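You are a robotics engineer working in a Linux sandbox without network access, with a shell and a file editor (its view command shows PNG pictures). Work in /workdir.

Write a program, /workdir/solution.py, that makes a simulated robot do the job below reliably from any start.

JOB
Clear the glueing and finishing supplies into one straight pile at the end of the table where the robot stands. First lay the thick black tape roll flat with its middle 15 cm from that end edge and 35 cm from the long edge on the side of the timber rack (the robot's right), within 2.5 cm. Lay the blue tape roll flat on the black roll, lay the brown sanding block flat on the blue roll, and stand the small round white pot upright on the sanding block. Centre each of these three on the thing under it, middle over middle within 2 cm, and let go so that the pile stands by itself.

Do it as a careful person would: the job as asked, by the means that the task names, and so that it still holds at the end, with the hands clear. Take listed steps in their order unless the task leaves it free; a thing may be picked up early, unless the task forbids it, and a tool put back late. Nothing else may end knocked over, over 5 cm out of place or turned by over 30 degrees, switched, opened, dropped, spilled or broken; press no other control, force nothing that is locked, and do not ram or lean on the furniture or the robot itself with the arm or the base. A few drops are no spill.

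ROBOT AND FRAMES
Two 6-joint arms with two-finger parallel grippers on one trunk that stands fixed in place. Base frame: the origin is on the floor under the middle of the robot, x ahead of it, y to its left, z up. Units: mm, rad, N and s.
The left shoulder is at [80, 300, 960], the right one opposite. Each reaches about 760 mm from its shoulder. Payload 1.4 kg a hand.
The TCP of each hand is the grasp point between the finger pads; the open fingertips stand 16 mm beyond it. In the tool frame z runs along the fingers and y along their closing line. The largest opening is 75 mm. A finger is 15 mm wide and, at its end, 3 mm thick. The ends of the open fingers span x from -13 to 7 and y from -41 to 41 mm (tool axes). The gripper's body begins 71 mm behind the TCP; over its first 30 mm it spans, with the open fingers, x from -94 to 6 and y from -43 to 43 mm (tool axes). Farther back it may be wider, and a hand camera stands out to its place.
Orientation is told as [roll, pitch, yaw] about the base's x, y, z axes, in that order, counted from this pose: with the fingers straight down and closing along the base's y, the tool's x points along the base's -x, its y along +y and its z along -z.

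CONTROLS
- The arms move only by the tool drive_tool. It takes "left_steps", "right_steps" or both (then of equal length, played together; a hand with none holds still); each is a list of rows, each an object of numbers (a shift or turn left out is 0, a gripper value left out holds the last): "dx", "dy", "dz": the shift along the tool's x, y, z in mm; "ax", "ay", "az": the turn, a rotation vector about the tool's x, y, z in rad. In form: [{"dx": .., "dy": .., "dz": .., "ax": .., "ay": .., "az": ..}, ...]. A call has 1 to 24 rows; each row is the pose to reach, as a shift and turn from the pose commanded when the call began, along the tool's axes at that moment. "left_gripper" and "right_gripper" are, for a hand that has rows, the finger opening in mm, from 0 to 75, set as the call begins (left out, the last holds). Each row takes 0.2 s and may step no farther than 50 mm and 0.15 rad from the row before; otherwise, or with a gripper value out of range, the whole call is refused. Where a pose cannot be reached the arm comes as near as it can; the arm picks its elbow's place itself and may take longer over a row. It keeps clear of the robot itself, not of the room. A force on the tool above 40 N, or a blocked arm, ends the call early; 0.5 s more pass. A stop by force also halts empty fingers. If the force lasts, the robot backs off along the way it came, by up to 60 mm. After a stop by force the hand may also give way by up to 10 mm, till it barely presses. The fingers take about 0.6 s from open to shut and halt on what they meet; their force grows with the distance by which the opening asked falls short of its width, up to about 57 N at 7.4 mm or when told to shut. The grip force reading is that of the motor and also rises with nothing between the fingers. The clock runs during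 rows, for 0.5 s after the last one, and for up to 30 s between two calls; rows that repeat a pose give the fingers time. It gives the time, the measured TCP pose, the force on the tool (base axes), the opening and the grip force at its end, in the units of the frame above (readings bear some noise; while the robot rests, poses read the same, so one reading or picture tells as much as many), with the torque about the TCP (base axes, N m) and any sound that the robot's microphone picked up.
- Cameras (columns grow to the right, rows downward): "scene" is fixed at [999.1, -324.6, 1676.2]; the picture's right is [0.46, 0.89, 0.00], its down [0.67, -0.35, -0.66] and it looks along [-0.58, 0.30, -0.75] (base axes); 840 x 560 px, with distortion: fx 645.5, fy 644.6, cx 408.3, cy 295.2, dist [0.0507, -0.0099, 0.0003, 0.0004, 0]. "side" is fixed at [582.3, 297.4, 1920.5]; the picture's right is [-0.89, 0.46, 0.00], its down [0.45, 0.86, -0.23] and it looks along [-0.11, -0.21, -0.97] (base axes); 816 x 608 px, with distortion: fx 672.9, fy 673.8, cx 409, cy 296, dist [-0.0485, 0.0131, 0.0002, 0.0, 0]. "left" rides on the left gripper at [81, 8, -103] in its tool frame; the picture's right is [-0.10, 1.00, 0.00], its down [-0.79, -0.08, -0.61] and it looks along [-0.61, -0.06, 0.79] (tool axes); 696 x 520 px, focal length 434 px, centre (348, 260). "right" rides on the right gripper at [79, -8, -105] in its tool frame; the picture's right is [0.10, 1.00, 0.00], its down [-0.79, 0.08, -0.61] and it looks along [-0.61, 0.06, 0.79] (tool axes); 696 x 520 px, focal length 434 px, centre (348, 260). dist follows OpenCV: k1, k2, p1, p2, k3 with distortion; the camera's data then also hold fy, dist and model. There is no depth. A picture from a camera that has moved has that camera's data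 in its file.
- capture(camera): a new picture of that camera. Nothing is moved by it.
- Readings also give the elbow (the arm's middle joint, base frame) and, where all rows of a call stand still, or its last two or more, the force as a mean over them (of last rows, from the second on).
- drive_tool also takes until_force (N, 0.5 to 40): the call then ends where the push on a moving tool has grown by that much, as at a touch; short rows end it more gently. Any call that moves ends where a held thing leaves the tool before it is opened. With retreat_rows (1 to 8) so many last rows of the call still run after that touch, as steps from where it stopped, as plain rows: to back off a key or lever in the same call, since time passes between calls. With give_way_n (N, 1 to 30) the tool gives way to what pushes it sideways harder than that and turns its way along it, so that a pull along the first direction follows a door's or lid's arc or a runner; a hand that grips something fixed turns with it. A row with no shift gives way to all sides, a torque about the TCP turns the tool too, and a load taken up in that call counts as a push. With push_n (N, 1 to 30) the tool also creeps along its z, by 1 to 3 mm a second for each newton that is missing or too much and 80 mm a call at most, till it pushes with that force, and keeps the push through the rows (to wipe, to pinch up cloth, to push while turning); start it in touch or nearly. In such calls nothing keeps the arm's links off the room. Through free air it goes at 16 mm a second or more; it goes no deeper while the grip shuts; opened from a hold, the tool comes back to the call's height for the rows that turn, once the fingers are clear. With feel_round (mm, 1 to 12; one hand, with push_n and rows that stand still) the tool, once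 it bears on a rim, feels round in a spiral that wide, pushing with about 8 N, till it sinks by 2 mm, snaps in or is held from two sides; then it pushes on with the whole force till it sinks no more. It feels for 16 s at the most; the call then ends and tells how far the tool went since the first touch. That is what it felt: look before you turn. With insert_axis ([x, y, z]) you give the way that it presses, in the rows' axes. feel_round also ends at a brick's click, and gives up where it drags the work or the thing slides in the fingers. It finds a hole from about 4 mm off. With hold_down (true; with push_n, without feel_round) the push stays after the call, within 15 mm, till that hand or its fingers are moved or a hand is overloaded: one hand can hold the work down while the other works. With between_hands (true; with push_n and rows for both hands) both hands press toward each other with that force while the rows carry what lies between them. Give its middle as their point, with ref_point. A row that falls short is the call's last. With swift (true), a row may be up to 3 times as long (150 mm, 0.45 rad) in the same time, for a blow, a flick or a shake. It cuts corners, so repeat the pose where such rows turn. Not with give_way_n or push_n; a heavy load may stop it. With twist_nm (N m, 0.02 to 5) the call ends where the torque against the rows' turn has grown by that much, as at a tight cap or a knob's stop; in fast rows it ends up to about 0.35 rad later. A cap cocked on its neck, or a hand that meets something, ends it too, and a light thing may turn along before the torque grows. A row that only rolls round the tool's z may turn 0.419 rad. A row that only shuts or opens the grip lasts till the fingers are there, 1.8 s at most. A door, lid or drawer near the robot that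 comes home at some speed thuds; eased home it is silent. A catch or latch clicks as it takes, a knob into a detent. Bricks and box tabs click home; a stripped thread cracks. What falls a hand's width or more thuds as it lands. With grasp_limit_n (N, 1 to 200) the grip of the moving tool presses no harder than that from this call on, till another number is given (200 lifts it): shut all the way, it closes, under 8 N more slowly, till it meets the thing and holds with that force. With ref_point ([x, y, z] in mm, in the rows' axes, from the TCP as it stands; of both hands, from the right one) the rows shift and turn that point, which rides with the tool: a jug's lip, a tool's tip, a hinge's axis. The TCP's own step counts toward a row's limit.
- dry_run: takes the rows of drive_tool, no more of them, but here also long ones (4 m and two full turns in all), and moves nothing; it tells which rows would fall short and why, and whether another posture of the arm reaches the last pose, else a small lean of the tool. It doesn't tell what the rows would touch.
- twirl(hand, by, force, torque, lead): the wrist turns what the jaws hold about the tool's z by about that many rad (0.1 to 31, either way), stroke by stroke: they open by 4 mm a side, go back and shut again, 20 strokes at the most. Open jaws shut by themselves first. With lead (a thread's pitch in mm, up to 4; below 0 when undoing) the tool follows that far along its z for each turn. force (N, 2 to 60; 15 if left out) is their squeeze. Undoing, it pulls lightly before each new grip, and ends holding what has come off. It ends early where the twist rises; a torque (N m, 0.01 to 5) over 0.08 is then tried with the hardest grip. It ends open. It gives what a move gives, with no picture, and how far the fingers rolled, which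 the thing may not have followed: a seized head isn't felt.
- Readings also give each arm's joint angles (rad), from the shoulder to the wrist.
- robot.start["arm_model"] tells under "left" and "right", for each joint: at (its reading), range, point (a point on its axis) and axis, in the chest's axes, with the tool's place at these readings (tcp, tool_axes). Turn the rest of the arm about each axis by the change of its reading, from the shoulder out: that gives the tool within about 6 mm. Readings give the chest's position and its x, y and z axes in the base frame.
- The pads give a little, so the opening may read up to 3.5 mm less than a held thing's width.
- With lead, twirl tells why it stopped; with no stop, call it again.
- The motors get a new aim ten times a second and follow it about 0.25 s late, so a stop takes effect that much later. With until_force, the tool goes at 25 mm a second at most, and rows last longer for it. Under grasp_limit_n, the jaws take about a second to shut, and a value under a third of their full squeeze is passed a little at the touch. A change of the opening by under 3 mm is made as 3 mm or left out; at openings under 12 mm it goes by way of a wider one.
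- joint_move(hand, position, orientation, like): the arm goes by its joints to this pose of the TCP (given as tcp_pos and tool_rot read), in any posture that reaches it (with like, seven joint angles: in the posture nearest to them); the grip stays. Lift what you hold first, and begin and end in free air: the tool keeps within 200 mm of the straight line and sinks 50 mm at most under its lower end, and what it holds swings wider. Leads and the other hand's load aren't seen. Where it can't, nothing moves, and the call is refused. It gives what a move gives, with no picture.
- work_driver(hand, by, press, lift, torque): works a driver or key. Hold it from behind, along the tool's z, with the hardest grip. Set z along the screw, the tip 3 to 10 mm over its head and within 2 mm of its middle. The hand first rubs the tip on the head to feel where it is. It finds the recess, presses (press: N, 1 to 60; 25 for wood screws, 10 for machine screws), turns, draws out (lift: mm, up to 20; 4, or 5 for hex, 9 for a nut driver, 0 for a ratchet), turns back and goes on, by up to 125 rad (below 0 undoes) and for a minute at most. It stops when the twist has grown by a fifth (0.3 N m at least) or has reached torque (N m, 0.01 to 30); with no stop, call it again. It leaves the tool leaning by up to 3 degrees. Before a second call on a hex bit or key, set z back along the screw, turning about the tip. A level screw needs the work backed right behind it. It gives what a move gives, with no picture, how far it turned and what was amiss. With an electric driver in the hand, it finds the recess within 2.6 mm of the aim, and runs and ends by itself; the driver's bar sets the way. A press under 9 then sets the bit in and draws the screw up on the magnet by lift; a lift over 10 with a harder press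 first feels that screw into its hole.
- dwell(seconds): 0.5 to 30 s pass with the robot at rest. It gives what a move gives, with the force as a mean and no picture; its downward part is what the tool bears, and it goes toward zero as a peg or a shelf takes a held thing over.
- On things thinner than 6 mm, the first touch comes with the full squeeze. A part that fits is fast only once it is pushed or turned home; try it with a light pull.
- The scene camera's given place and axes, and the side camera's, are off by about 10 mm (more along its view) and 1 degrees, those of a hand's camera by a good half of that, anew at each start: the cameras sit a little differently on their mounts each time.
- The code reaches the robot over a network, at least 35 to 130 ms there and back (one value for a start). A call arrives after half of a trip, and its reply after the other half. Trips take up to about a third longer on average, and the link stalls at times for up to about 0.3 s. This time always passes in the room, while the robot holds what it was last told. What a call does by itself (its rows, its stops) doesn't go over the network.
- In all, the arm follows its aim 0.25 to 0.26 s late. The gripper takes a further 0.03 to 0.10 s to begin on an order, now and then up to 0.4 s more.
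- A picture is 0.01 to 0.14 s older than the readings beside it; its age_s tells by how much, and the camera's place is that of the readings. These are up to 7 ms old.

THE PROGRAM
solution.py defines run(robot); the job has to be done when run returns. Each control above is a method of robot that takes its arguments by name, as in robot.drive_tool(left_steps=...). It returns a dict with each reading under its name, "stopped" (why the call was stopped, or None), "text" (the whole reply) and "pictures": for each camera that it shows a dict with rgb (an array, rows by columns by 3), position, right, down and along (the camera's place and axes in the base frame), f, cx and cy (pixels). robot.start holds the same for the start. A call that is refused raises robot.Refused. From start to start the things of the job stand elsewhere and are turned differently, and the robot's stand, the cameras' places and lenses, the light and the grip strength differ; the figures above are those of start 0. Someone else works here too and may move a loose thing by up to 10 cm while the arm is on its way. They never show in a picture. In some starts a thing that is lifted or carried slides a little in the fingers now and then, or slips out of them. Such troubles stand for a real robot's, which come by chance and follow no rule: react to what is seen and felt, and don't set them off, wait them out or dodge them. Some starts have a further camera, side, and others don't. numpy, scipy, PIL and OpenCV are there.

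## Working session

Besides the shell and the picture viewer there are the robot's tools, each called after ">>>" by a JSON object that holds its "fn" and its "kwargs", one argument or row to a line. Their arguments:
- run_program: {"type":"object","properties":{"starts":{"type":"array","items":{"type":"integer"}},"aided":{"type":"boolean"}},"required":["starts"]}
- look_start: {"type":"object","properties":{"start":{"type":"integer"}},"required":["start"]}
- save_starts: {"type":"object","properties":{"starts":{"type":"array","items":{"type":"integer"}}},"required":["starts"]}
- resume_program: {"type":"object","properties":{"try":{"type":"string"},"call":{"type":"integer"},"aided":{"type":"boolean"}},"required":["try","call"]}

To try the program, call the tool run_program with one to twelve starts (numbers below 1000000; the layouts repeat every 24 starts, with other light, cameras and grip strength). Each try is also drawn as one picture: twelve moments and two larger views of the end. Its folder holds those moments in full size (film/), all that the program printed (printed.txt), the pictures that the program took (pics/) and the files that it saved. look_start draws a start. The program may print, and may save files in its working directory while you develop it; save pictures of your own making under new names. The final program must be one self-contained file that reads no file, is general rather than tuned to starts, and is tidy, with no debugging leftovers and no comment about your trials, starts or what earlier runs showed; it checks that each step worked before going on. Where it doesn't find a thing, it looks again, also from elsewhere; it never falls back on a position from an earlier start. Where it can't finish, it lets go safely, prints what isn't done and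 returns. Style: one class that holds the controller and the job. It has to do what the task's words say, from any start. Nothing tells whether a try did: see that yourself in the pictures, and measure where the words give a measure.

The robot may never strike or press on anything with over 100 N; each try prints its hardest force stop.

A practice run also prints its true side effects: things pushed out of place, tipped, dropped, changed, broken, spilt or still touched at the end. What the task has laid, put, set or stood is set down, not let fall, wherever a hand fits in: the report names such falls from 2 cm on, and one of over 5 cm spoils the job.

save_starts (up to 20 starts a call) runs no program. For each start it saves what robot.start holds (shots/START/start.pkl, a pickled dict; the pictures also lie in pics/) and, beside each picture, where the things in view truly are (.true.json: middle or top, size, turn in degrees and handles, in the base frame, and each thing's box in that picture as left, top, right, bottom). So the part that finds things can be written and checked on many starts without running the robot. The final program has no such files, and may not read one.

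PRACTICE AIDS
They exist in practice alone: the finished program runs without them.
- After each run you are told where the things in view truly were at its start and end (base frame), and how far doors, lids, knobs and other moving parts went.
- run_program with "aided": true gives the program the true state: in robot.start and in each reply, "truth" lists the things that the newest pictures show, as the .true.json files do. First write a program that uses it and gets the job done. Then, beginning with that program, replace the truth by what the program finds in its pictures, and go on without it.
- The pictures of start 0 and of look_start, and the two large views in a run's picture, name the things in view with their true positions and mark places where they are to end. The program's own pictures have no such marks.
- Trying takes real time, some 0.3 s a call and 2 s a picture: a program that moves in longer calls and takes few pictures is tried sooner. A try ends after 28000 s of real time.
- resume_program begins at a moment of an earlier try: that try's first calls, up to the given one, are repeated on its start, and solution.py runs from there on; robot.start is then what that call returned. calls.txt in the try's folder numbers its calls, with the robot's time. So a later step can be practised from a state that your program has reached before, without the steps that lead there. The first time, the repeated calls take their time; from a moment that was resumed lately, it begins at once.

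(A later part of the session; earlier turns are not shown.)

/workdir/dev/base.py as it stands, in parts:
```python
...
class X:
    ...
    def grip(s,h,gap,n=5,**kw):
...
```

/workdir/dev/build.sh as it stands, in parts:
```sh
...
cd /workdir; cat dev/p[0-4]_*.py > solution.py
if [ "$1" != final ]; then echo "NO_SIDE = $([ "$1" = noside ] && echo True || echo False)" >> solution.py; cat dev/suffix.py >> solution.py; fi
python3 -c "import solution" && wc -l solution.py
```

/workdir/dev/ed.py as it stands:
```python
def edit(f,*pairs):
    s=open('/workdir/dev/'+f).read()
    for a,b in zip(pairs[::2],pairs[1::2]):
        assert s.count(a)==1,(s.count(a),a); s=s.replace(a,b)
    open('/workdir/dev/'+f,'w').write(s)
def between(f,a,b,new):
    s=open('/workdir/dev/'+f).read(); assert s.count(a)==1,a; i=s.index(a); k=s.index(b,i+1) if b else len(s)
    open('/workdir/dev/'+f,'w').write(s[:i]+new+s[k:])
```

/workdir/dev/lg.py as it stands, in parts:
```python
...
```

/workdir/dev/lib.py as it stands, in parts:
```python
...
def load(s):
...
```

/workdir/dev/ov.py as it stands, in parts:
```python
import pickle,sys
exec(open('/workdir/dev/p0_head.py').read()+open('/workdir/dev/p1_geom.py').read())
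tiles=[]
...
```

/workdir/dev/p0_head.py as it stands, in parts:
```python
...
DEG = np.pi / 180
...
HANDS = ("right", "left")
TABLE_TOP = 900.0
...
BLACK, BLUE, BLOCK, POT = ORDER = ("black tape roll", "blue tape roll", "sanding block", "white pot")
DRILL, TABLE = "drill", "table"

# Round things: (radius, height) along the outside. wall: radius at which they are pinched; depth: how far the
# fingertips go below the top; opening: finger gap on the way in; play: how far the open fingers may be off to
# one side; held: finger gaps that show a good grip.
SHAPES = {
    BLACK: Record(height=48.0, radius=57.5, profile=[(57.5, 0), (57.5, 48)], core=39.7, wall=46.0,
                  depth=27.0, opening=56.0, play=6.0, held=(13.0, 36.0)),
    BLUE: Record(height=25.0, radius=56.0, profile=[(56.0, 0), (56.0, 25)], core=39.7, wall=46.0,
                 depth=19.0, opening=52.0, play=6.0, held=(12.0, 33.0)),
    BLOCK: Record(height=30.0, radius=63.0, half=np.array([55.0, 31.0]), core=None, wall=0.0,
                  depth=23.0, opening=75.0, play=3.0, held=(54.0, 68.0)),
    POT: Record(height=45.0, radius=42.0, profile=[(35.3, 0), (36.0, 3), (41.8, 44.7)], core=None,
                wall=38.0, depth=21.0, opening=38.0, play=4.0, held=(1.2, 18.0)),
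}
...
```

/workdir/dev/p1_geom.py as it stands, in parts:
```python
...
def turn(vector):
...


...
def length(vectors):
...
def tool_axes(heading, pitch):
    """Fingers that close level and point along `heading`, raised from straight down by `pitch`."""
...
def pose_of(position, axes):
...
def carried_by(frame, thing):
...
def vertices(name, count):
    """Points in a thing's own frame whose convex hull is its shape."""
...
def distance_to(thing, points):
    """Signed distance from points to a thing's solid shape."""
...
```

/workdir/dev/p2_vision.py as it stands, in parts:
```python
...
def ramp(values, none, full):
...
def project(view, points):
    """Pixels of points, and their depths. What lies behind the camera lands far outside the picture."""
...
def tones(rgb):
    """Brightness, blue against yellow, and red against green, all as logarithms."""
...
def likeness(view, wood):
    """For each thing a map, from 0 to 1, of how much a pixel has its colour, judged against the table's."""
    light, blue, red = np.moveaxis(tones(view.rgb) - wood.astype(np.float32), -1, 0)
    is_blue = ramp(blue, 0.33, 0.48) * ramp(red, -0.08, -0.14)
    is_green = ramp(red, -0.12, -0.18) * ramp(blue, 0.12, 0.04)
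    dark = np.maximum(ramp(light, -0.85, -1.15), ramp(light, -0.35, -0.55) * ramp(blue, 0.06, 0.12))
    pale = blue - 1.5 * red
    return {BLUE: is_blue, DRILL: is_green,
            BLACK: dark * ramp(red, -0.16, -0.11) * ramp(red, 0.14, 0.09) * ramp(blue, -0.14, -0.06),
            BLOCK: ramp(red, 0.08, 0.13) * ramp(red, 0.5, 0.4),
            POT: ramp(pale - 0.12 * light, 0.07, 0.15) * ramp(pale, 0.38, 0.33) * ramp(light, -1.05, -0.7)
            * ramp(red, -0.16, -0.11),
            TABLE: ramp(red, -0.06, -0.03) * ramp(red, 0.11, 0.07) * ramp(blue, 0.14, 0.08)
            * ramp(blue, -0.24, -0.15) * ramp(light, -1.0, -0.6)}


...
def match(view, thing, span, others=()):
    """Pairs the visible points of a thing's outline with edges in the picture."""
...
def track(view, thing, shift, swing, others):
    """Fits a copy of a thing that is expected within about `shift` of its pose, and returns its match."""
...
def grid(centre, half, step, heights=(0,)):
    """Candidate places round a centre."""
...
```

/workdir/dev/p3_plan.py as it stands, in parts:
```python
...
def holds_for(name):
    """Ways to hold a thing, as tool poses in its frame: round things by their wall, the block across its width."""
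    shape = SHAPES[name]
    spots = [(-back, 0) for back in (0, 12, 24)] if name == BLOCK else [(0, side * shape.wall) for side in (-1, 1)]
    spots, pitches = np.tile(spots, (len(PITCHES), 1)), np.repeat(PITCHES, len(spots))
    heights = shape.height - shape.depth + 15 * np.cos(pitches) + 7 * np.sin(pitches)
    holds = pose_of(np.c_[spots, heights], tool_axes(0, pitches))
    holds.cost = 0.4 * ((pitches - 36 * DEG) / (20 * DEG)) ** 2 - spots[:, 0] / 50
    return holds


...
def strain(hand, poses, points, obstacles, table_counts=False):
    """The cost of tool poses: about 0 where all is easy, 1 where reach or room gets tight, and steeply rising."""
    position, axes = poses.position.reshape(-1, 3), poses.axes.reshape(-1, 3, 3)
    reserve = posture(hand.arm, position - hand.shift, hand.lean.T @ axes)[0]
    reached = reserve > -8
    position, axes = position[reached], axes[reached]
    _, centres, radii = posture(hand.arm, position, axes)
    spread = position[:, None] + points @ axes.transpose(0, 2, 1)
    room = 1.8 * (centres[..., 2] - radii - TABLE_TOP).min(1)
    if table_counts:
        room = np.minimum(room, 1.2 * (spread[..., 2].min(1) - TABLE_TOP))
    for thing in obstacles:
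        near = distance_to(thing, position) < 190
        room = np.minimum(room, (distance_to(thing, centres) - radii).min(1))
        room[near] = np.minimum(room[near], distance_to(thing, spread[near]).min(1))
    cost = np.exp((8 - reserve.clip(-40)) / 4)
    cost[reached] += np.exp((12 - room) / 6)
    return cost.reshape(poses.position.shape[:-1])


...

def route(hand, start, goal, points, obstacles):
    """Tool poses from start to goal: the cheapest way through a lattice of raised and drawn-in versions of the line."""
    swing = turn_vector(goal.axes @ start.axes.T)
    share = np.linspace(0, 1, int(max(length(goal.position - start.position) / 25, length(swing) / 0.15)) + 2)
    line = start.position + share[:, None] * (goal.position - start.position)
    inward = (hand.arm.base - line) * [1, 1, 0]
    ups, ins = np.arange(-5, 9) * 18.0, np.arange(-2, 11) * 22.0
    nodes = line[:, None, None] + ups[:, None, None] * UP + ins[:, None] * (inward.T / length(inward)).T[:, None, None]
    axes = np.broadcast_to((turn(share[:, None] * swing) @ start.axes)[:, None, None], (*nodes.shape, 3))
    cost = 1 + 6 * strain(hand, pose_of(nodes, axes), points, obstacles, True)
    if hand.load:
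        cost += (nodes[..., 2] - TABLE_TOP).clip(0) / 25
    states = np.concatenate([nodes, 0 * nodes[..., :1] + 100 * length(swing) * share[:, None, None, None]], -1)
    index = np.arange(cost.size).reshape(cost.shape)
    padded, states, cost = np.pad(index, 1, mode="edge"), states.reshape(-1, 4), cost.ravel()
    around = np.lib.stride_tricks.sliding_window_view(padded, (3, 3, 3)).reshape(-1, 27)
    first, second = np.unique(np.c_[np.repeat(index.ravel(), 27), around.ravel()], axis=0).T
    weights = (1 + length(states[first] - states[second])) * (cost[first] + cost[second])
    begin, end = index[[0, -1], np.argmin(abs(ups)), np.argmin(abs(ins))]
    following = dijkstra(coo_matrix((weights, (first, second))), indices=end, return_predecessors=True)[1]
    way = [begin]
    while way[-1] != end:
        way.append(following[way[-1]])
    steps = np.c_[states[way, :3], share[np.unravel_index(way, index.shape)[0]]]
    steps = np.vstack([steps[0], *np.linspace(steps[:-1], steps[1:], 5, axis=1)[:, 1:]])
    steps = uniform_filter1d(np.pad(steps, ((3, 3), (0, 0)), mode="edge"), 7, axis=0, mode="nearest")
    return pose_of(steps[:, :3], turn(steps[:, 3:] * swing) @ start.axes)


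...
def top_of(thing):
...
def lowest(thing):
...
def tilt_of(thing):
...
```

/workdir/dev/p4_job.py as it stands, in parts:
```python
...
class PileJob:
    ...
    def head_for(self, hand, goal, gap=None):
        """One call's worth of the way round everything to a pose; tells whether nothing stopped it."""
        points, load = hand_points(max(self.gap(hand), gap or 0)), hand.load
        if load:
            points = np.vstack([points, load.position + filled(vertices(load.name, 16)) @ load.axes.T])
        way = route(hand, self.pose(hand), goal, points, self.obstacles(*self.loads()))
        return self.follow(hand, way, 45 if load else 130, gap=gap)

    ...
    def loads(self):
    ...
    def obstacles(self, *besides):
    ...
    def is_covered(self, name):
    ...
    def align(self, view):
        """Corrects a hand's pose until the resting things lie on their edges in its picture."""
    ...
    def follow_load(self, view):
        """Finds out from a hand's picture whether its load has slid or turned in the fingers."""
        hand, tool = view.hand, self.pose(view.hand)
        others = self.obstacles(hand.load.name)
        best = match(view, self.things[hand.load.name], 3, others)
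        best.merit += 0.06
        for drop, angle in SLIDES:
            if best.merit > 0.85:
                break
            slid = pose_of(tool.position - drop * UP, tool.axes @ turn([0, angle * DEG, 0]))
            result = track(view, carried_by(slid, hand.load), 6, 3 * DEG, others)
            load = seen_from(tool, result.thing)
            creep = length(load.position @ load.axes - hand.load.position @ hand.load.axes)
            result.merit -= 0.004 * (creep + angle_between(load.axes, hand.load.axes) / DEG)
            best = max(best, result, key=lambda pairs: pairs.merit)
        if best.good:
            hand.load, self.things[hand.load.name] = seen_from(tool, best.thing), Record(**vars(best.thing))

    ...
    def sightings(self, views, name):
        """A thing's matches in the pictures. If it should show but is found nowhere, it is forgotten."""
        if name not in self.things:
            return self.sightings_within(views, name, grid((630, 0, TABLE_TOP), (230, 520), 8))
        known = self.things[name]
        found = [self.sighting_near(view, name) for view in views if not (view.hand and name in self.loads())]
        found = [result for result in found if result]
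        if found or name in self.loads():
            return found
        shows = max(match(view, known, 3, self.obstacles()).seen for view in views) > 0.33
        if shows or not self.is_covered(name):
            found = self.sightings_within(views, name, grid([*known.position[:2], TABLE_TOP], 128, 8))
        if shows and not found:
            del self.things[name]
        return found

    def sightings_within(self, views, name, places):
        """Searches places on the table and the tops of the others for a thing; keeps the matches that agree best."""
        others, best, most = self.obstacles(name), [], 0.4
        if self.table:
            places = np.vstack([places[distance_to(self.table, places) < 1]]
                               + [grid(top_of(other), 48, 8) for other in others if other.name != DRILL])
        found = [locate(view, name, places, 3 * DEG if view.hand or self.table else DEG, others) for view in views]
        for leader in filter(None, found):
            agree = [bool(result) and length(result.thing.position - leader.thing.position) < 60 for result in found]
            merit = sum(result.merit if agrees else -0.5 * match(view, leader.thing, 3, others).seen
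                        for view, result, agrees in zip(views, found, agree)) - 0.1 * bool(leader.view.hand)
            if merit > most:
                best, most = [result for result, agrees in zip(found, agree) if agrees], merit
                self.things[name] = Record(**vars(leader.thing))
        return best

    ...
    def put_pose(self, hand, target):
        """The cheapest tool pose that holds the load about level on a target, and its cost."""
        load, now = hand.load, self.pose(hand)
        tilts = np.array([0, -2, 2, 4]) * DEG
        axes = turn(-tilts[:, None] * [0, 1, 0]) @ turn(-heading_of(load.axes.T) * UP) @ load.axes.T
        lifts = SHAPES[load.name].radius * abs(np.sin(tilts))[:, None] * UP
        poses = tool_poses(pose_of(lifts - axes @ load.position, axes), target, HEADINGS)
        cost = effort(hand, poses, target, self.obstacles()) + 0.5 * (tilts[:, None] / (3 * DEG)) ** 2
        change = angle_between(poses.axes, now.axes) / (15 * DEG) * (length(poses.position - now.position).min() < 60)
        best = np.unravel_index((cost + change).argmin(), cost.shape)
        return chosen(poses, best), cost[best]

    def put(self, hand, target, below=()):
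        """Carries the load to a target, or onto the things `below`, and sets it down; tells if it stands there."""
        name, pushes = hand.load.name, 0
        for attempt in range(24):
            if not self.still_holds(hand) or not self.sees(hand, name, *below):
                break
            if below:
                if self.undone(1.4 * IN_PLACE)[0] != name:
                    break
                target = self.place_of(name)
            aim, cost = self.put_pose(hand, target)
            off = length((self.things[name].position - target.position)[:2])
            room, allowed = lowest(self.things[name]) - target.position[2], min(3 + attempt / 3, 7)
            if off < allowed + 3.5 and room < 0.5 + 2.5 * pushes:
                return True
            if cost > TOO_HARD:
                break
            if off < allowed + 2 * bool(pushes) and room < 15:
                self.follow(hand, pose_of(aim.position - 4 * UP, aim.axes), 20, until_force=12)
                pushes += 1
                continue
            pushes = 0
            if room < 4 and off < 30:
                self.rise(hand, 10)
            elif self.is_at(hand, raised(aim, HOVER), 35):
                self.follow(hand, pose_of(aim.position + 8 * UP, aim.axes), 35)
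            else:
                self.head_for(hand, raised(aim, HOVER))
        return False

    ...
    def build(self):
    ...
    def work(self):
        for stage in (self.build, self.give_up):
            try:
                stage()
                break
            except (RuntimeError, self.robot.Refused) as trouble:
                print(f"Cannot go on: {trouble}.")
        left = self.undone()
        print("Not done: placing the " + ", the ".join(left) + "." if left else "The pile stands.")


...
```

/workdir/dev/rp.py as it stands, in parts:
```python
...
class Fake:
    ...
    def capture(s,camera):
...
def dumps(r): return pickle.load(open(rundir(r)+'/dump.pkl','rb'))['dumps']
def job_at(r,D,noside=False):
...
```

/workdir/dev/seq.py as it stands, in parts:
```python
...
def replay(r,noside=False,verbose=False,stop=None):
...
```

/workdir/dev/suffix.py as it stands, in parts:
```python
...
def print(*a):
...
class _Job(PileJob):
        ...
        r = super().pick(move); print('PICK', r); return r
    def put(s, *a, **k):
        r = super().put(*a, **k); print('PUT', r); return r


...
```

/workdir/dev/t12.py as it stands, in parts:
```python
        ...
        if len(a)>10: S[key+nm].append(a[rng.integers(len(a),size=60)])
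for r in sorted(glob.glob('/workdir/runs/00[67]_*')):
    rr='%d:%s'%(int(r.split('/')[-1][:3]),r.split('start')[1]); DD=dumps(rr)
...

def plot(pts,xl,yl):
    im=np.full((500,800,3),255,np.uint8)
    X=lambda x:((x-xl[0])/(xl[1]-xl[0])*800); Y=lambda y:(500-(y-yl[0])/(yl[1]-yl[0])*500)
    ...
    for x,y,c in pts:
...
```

View /tmp/a.png

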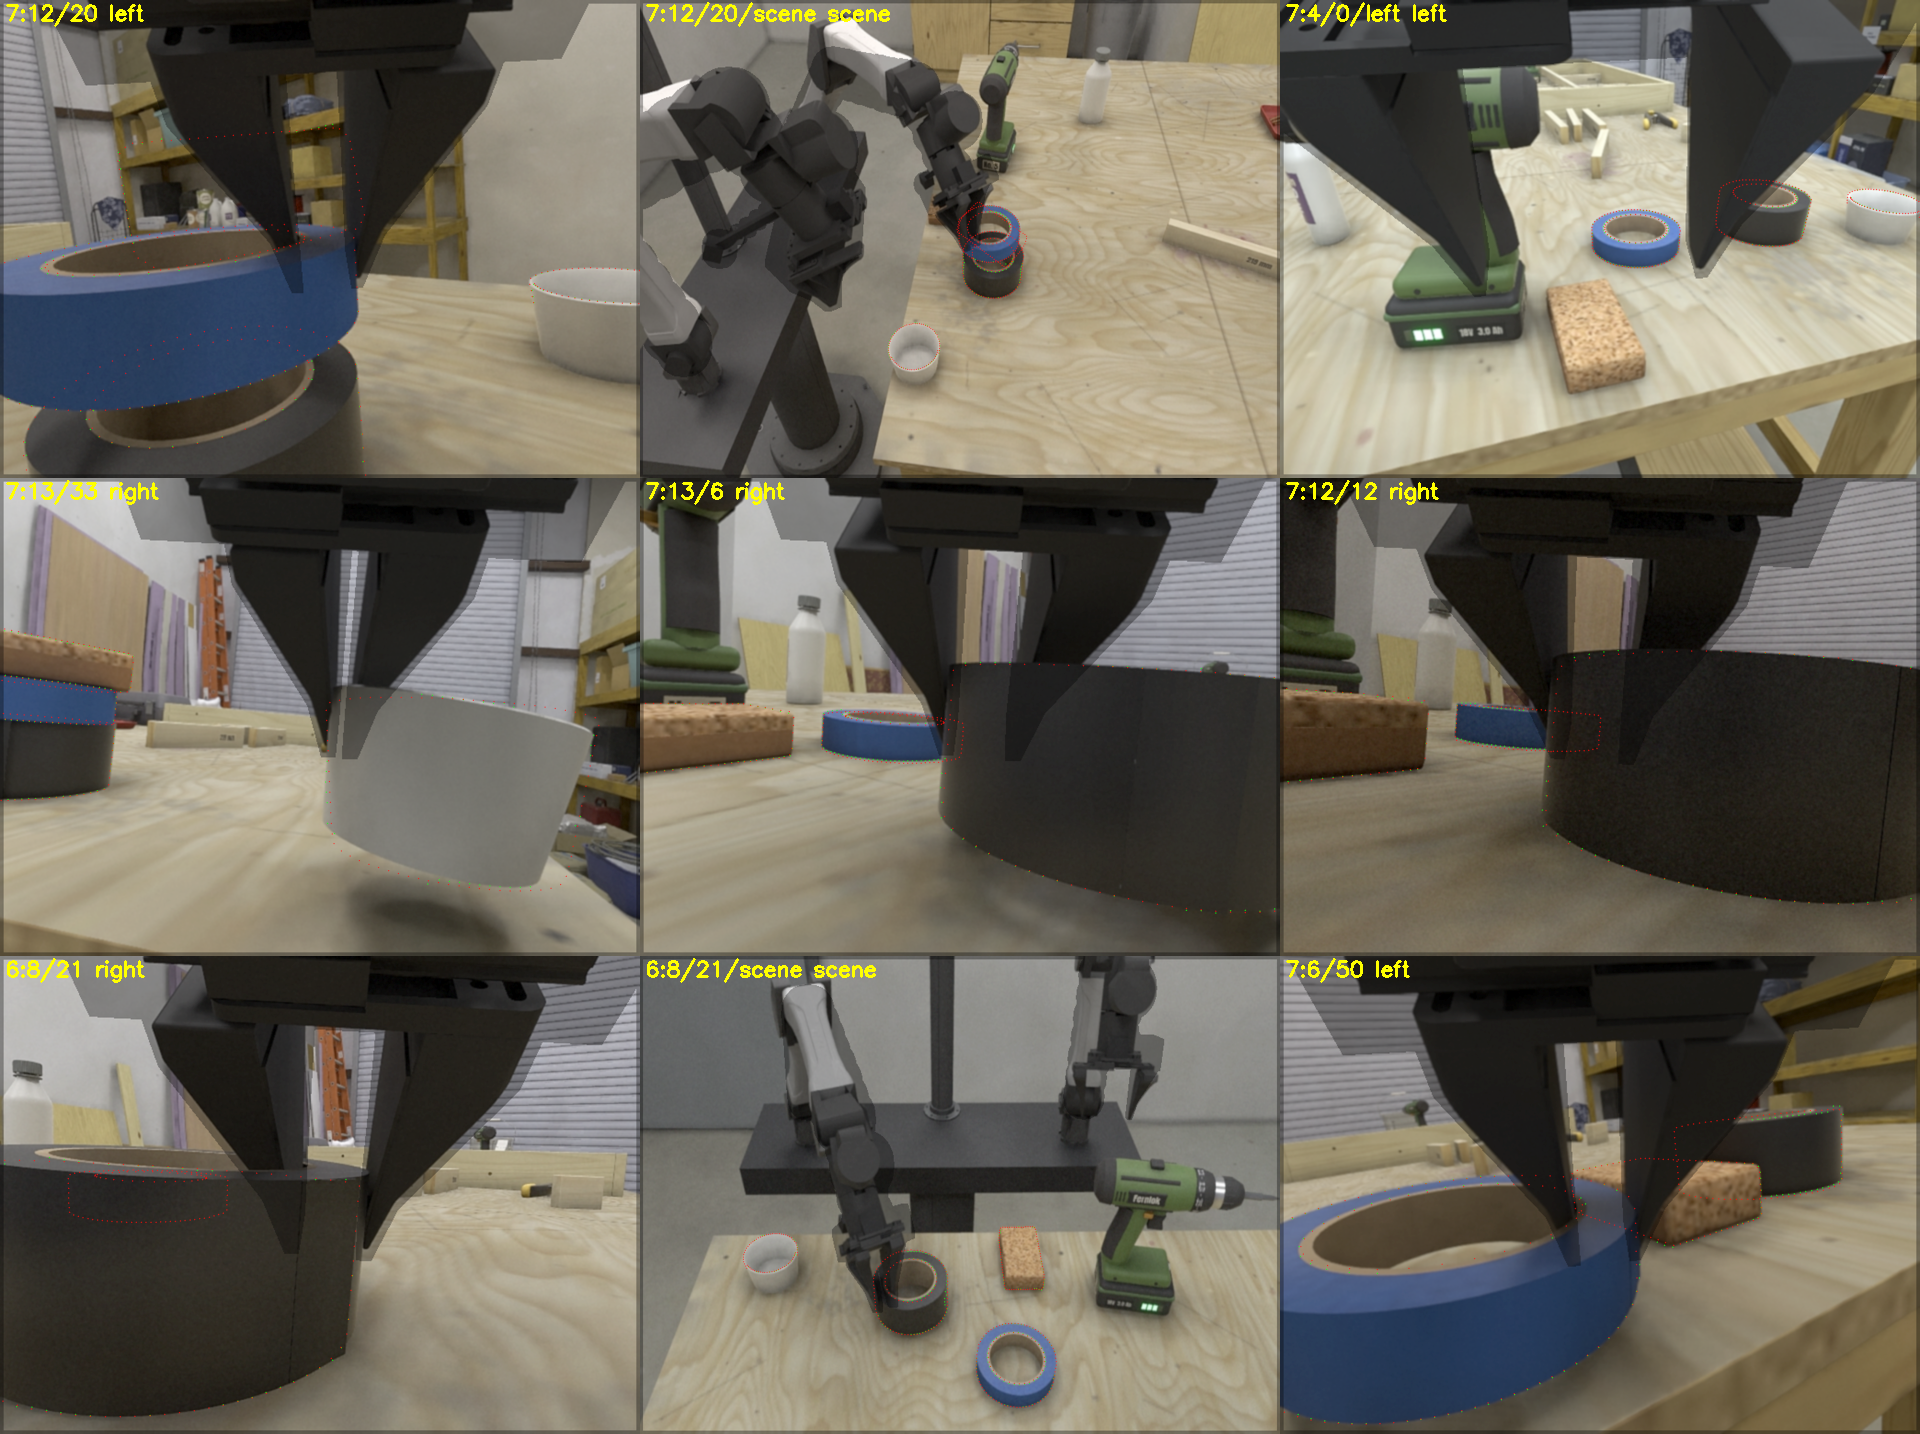

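```bash
cd /workdir/dev; cat > t13.py <<'EOF'
from rp import *
rng=np.random.default_rng(0); S={k:[] for k in ('hw','hb','fw','fb')}
def add(v,wood,th,key,things):
    t=tones(v.rgb)-wood; fr=v.free>0.99
    def mask(th):
        px,d=project(v,th.position+vertices(th.name,48)@th.axes.T); m=np.zeros(v.free.shape,np.uint8)
        if d.min()>15: cv2.fillConvexPoly(m,cv2.convexHull(px.astype(np.int32)),1)
        return m
    m=mask(th); o=np.max([mask(x) for x in things if x.name!=BLOCK],0)
    k=np.ones((9,9) if key=='h' else (3,3),np.uint8)
    for nm,mk in (('w',cv2.erode(m*(1-o),k)),('b',(1-cv2.dilate(np.maximum(m,o),k,iterations=3))*(v.like[BLOCK]>0.3))):
        a=t[(mk>0)&fr]
        if len(a)>100: S[key+nm].append(a[rng.integers(len(a),size=60)])
for r in sorted(glob.glob('/workdir/runs/00[67]_*')):
    rr='%d:%s'%(int(r.split('/')[-1][:3]),r.split('start')[1]); DD=dumps(rr)
    for k in range(1,len(DD)-1,4):
        D=DD[k]; j,cams=job_at(rr,D)
        if len(j.things)<4 or j.loads(): continue
        for c in cams:
            v=j.capture(c)
            if c in HANDS: j.align(v)
            add(v,j.wood[c],j.things[BLOCK],'h' if c in HANDS else 'f',j.things.values())
src=open('t12.py').read(); exec(src[src.index('def plot'):src.index('rows=[]')])
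rows=[]
for key in 'hf':
    A=[(np.vstack(S[key+nm]),c) for nm,c in (('b',(0,160,0)),('w',(0,0,255)))]
    rows.append(np.hstack([plot([(a[:,1],a[:,2],c) for a,c in A],(-.9,.2),(0,.6)),plot([(a[:,1]+1.3*a[:,2],a[:,0],c) for a,c in A],(-.6,.5),(-2,.4))]))
cv2.imwrite('/tmp/a.png',np.vstack(rows)); print('ok')
EOF
python3 t13.py; cat > t10.py <<'EOF'
from seq import *
import seq, rp, lib
old=lib.locate
def loc(v,name,*a):
    r=old(v,name,*a); print(v.camera,name,r and (r.thing.position,r.support,r.seen,r.merit)); return r
lib.locate=loc
j,views,D=replay('7:4',True,False,0)
EOF
python3 t10.py
```

```text
ok
scene white pot (array([ 594.3, -171.5,  904.2]), np.float64(0.9583333333333334), np.float64(1.0), np.float64(1.331573416789373))
scene sanding block (array([ 441.1, -419.8,  903.1]), np.float64(0.5806451612903226), np.float64(0.3875), np.float64(0.7022399750448043))
scene blue tape roll (array([662.4, 159.1, 900.2]), np.float64(0.5529411764705883), np.float64(0.7327586206896551), np.float64(0.7380617739523159))
scene black tape roll (array([654.5, -33.9, 906.8]), np.float64(1.0), np.float64(1.0), np.float64(1.4028458893299103))
scene sanding block None
right sanding block None
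scene sanding block None
right sanding block None
left sanding block None
scene blue tape roll (array([660.4, 156.4, 888.6]), np.float64(0.5595238095238095), np.float64(0.7241379310344828), np.float64(0.7960466927006131))
```

View /tmp/a.png

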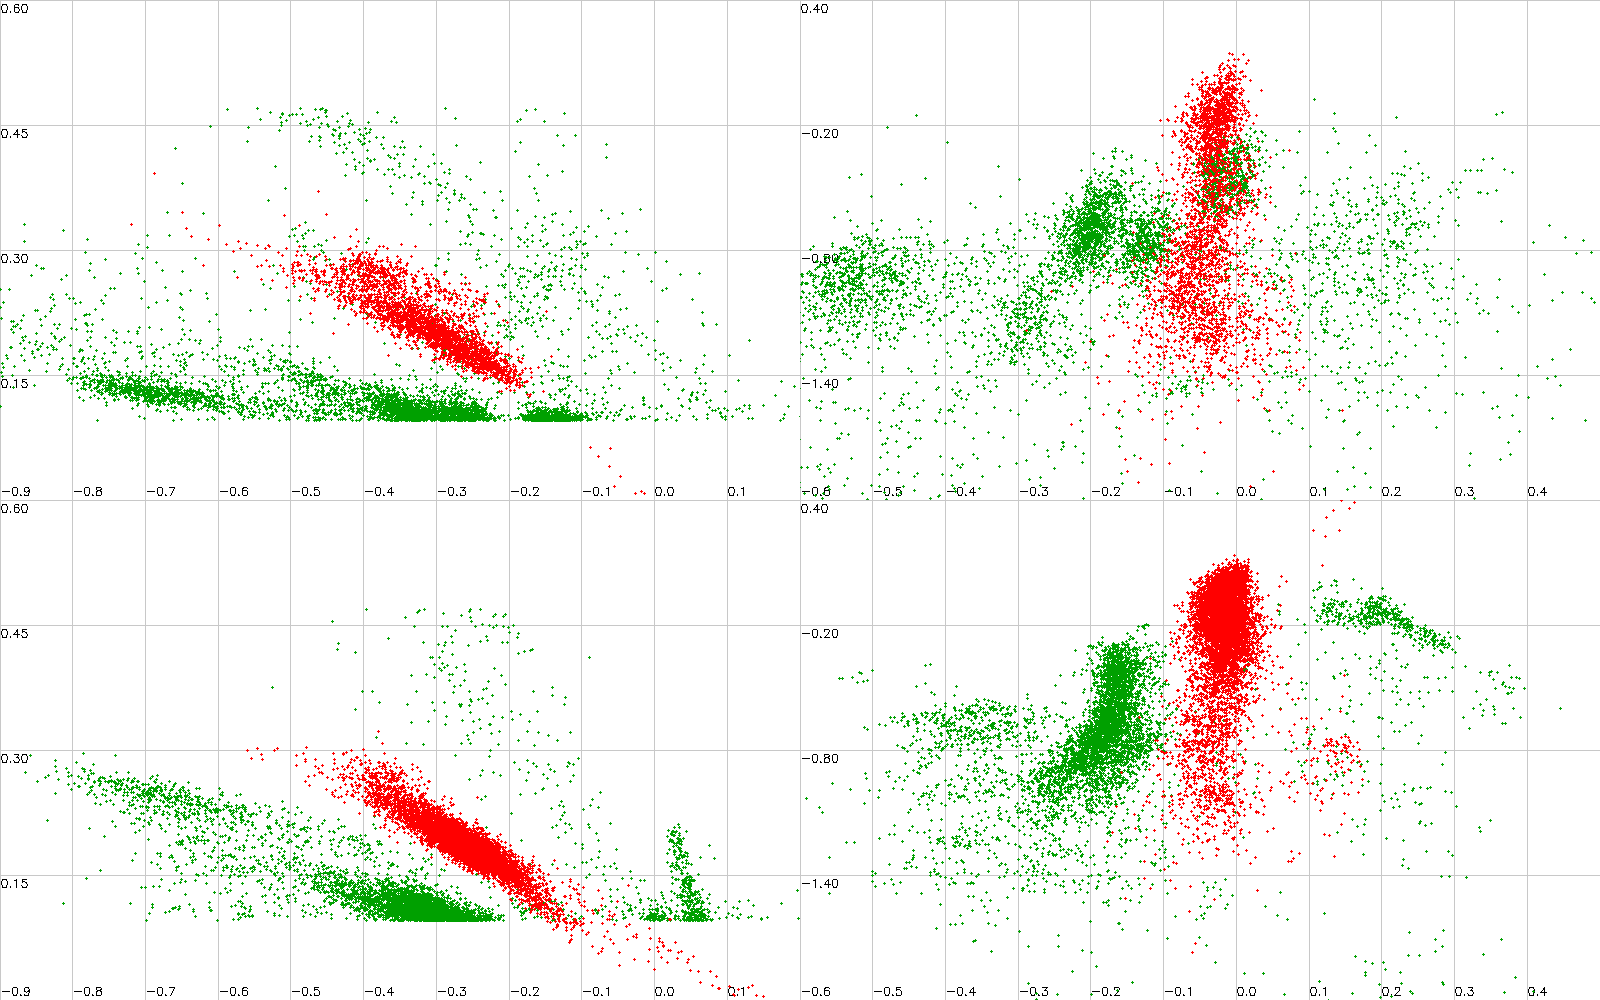

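```bash
cd /workdir/dev; python3 - <<'EOF'
from ed import *
edit('p2_vision.py','''    pale = blue - 1.5 * red
''','''    pale, hue = blue - 1.5 * red, blue + 1.3 * red
''',"BLOCK: ramp(red, 0.08, 0.13) * ramp(red, 0.5, 0.4),","BLOCK: ramp(red, 0.08, 0.13) * ramp(red, 0.46, 0.36) * ramp(hue, -0.17, -0.08) * ramp(hue, 0.18, 0.1),")
edit('p4_job.py',"return self.sightings_within(views, name, grid((630, 0, TABLE_TOP), (230, 520), 8))","return self.sightings_within(views, name, np.zeros(3), np.inf)",
"found = self.sightings_within(views, name, grid([*known.position[:2], TABLE_TOP], 128, 8))","found = self.sightings_within(views, name, known.position, 140)",
'''    def sightings_within(self, views, name, places):
        """Searches places on the table and the tops of the others for a thing; keeps the matches that agree best."""
        others, best, most = self.obstacles(name), [], 0.4
        if self.table:
            places = np.vstack([places[distance_to(self.table, places) < 1]]
                               + [grid(top_of(other), 48, 8) for other in others if other.name != DRILL])
''','''    def sightings_within(self, views, name, centre, radius):
        """Searches the table and the tops of the others for a thing, and keeps the matches that agree best."""
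        others, best, most = self.obstacles(name), [], 0.4
        places = grid((630, 0, TABLE_TOP), (250, 520), 8)
        if self.table:
            places = np.vstack([places[distance_to(self.table, places) < 1]] + [
                grid(top_of(other), 48, 8) for other in self.obstacles(name, *self.loads()) if other.name != DRILL])
        places = places[length((places - centre)[:, :2]) < radius]
''',
"track(view, carried_by(slid, hand.load), 6, 3 * DEG, others)","track(view, carried_by(slid, hand.load), 6, 4 * DEG, others)")
EOF
time python3 seq.py -n 7:13 7:12 7:4 7:6 6:8 6:23; python3 lg.py 6:8 | cut -c1-200 | head -70
```

```text
7:13: 40 obs, 1 bad, cpu 0.4/obs, err 2.9
  obs6  blue ri 0.21/0.73
7:12: 43 obs, 5 bad, cpu 0.4/obs, err 1.6
  obs9  blue ri 0.33/0.69
  obs10  blue ri 0.21/0.59
  obs11  black* err[ 0.1  3.9 -4.8] tilt 2/1
  obs12  black* err[-0.3  4.5 -5.1] tilt 2/0
7:4: 54 obs, 1 bad, cpu 0.6/obs, err 1.2
  obs42  pot* err[-4.5 -3.2  0.6] tilt 1/1
7:6: 61 obs, 5 bad, cpu 0.4/obs, err 2.2
  obs7  blue ri 0.00/0.26
  obs19  black le 0.29/0.56
  obs21  black le 0.44/0.54
  obs50  black le 0.29/0.53
6:8: 76 obs, 9 bad, cpu 0.5/obs, err 1.6
  obs15  black* err[-3.9 -0.9 -3.9] tilt 1/3
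  obs19  black* err[-7.1 -0.7 -6.1] tilt 4/3
  obs20  black* err[-7.4 -1.1 -6.3] tilt 3/3
  obs21  black* err[-7.5 -1.2 -6.7] tilt 3/3
6:23: 54 obs, 1 bad, cpu 0.4/obs, err 1.2
  obs4  pot le 0.40/0.54
real	1m23.753s
user	2m35.031s
sys	0m1.550s
Traceback (most recent call last):
  File "/workdir/dev/lg.py", line 2, in <module>
    r,s=sys.argv[1].split(':'); L=open(glob.glob(f'/workdir/runs/{int(r):03d}_start{s}')[0]+'/log.txt').read().split('\n')
                                  ~~~~^^^^^^^^^^^^^^^^^^^^^^^^^^^^^^^^^^^^^^^^^^^^^^^^^^^^^^^^^^^^^^^^^
FileNotFoundError: [Errno 2] No such file or directory: '/workdir/runs/006_start8/log.txt'
```

```bash
cd /workdir/dev; python3 - <<'EOF'
from ed import *
edit('p0_head.py','''# Round things: (radius, height) along the outside. wall: radius at which they are pinched; depth: how far the
# fingertips go below the top; opening: finger gap on the way in; play: how far the open fingers may be off to
# one side; held: finger gaps that show a good grip.''','''# profile: (radius, height) along the outside of a round thing; wall: radius at which it is pinched; flare: that
# wall's outward lean; depth: how far the fingertips go below the top; opening: finger gap on the way in; play: how
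# far the open fingers may be off to one side; held: finger gaps that show a good grip.''',
'''core=39.7, wall=46.0,
                  depth=27.0''','''core=39.7, wall=46.0, flare=0.0,
                  depth=27.0''','''core=39.7, wall=46.0,
                 depth=19.0''','''core=39.7, wall=46.0, flare=0.0,
                 depth=19.0''',"core=None, wall=0.0,","core=None, flare=0.0,",
'''(41.8, 44.7)], core=None,
                wall=38.0, depth''','''(41.8, 44.7)], core=None, wall=38.0,
                flare=6 * DEG, depth''')
edit('p3_plan.py','''    holds = pose_of(np.c_[spots, heights], tool_axes(0, pitches))
''','''    rolls = turn(-shape.flare * np.sign(spots[:, 1:]) * [1, 0, 0])
    holds = pose_of(np.c_[spots, heights], rolls @ tool_axes(0, pitches))
''',"def route(hand, start, goal, points, obstacles):","def route(hand, start, goal, points, obstacles, table):",
'''    """Tool poses from start to goal: the cheapest way through a lattice of raised and drawn-in versions of the line."""
''','''    """Tool poses from start to goal: the cheapest way through a lattice of raised and drawn-in versions of the line.

    A load is kept low and away from the table's edges.
    """
''','''        cost += (nodes[..., 2] - TABLE_TOP).clip(0) / 25
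''','''        load = (nodes + axes @ hand.load.position - table.position) @ table.axes
        cost += (load[..., 2].clip(0) + 20) / 25 * (1 + np.exp((80 - load[..., :2].min(-1)) / 30))
''',
'''    cost[reached] += np.exp((12 - room) / 6)
''','''    cost[reached] += np.exp((12 - room.clip(-60)) / 6)
''')
edit('p4_job.py',"self.obstacles(*self.loads()))\n        return","self.obstacles(*self.loads()), self.table)\n        return",
'''        if found or name in self.loads():
            return found
        shows = max(match(view, known, 3, self.obstacles()).seen for view in views) > 0.33
        if shows or not self.is_covered(name):
            found = self.sightings_within(views, name, known.position, 140)
''','''        if found or name in self.loads() or self.is_covered(name):
            return found
        shows = max(match(view, known, 3, self.obstacles()).seen for view in views) > 0.33
        found = self.sightings_within(views, name, known.position, 140)
''',
"tilts = np.array([0, -2, 2, 4]) * DEG","tilts = np.array([0, -2, 2, -4, 4, -8, 8, -13, 13]) * DEG",
'''            room, allowed = lowest(self.things[name]) - target.position[2], min(3 + attempt / 3, 7)
''','''            off = max(off, (tilt_of(self.things[name]) - tilt_of(carried_by(aim, hand.load))) / DEG)
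            room, allowed = lowest(self.things[name]) - target.position[2], min(3 + attempt / 3, 7)
''',
"except (RuntimeError, self.robot.Refused) as trouble:","except Exception as trouble:")
edit('suffix.py',"    def put(s, *a, **k):","    def build(s):\n        try: super().build()\n        except Exception: print(_traceback.format_exc()[-600:]); raise\n    def put(s, *a, **k):")
EOF
python3 t5.py 2>&1 | tail -26 | cut -c1-200; ./build.sh dev
```

```text
 0 | black r c0.2 p42 h32 [550. -10.] | blue l c0.6 p46 h8 [550. -10.] | sanding l c0.3 p44 h0 [550. -10.] | white r c0.3 p46 h-8 [550. -10.] 1s
 1 | black r c0.3 p49 h32 [550. -10.] | blue l c0.2 p44 h-16 [550. -10.] | sanding l c3.1 p52 h0 [550. -10.] | white r c0.3 p46 h8 [550. -10.] 9s
 2 | black r c0.5 p52 h32 [550. -10.] | blue l c0.2 p42 h0 [550. -10.] | sanding l c0.4 p46 h0 [550. -10.] | white r c0.3 p46 h8 [550. -10.] 1s
 3 | black r c0.2 p39 h16 [550. -10.] | blue l c0.2 p42 h-16 [550. -10.] | sanding l c0.3 p44 h0 [550. -10.] | white r c0.3 p46 h-8 [550. -10.] 1s
 4 | black r c0.3 p46 h40 [550. -10.] | blue l c0.3 p39 h8 [550. -10.] | sanding l c0.7 p44 h0 [550. -10.] | white r c0.3 p46 h8 [550. -10.] 1s
 5 | black r c0.5 p52 h0 [550. -10.] | blue l c0.5 p42 h-32 [550. -10.] | sanding l c0.3 p44 h0 [550. -10.] | white r c0.3 p46 h8 [550. -10.] 1s
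 6 | black r c0.2 p42 h8 [550.  40.] | blue l c0.2 p42 h-16 [550.  40.] | sanding l c1.9 p49 h0 [550.  40.] | white l c0.2 p44 h-56 [550.  40.] 1s
 8 | black r c0.3 p46 h24 [550. -60.] | sanding l c1.7 p36 h0 [470.  75.] | blue l c0.4 p46 h-32 [550. -60.] | sanding l c0.5 p49 h-29 [550. -60.] | white r c0.2 p44 h8 [550. -60.] 10s
 9 | black r c0.5 p52 h24 [600. -10.] | blue l c0.6 p49 h-16 [600. -10.] | sanding l c0.9 p49 h0 [600. -10.] | white r c0.5 p54 h0 [600. -10.] 0s
10 | black r c0.2 p39 h-8 [550. -60.] | sanding l c1.7 p36 h0 [470.  75.] | blue l c0.3 p46 h-16 [550. -60.] | sanding l c0.4 p49 h-29 [550. -60.] | white r c0.2 p44 h8 [550. -60.] 9s
11 | black r c0.2 p42 h24 [550. -10.] | blue l c0.6 p42 h-32 [550. -10.] | sanding l c0.3 p44 h0 [550. -10.] | white r c0.3 p46 h0 [550. -10.] 1s
12 | black r c0.2 p42 h0 [550. -60.] | blue l c1.0 p44 h-32 [550. -60.] | sanding r c0.5 p42 h0 [550. -60.] | white r c0.2 p44 h0 [550. -60.] 1s
13 | black r c0.3 p46 h0 [600. -10.] | blue l c0.7 p49 h0 [600. -10.] | sanding l c0.8 p49 h0 [600. -10.] | white r c0.5 p54 h8 [600. -10.] 0s
14 | black r c0.2 p39 h-8 [550. -60.] | blue l c0.3 p46 h-16 [550. -60.] | sanding r c0.5 p44 h0 [550. -60.] | white r c0.2 p44 h8 [550. -60.] 1s
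15 | black r c0.3 p39 h-8 [ 550. -110.] | blue l c1.6 p49 h8 [ 550. -110.] | sanding r c0.7 p46 h0 [ 550. -110.] | white r c0.2 p41 h-8 [ 550. -110.] 1s
16 | black r c0.3 p44 h16 [550. -60.] | sanding l c2.2 p46 h0 [470.  75.] | blue l c0.3 p46 h-24 [550. -60.] | sanding l c0.4 p49 h-29 [550. -60.] | white r c0.2 p44 h0 [550. -60.] 9s
17 | black r c0.2 p39 h-8 [ 550. -110.] | sanding l c2.2 p36 h0 [470.  25.] | blue l c0.8 p49 h-16 [ 550. -110.] | sanding l c1.0 p49 h-34 [ 550. -110.] | white r c0.2 p41 h0 [ 550. -110.] 13s
18 | black r c0.1 p36 h16 [550. -10.] | blue l c1.6 p39 h-40 [550. -10.] | sanding l c0.3 p44 h0 [550. -10.] | white r c0.3 p46 h8 [550. -10.] 1s
19 | black r c0.2 p39 h24 [550. -10.] | blue l c0.5 p44 h0 [550. -10.] | sanding l c1.1 p49 h0 [550. -10.] | white r c0.3 p46 h0 [550. -10.] 1s
20 | black r c0.2 p39 h24 [550. -60.] | blue l c0.5 p46 h0 [550. -60.] | sanding l c0.6 p49 h0 [550. -60.] | white r c0.2 p44 h-8 [550. -60.] 1s
21 | black r c0.1 p36 h24 [ 550. -110.] | sanding l c3.3 p46 h0 [470.  25.] | blue l c0.8 p49 h-32 [ 550. -110.] | sanding l c1.0 p49 h-34 [ 550. -110.] | white r c0.2 p41 h-8 [ 550. -110.] 10s
22 | black r c0.2 p46 h24 [550. -60.] | sanding l c1.7 p36 h0 [470.  75.] | blue l c0.4 p46 h-16 [550. -60.] | sanding l c0.4 p49 h-29 [550. -60.] | white r c0.2 p44 h8 [550. -60.] 9s
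23 | black l c0.2 p39 h-40 [600.  90.] | blue l c0.7 p49 h-32 [600.  90.] | sanding l c0.2 p44 h0 [600.  90.] | white r c1.6 p36 h8 [ 520. -135.] | white l c0.3 p49 h-48 [600.  90.] 9s
1402 solution.py
```

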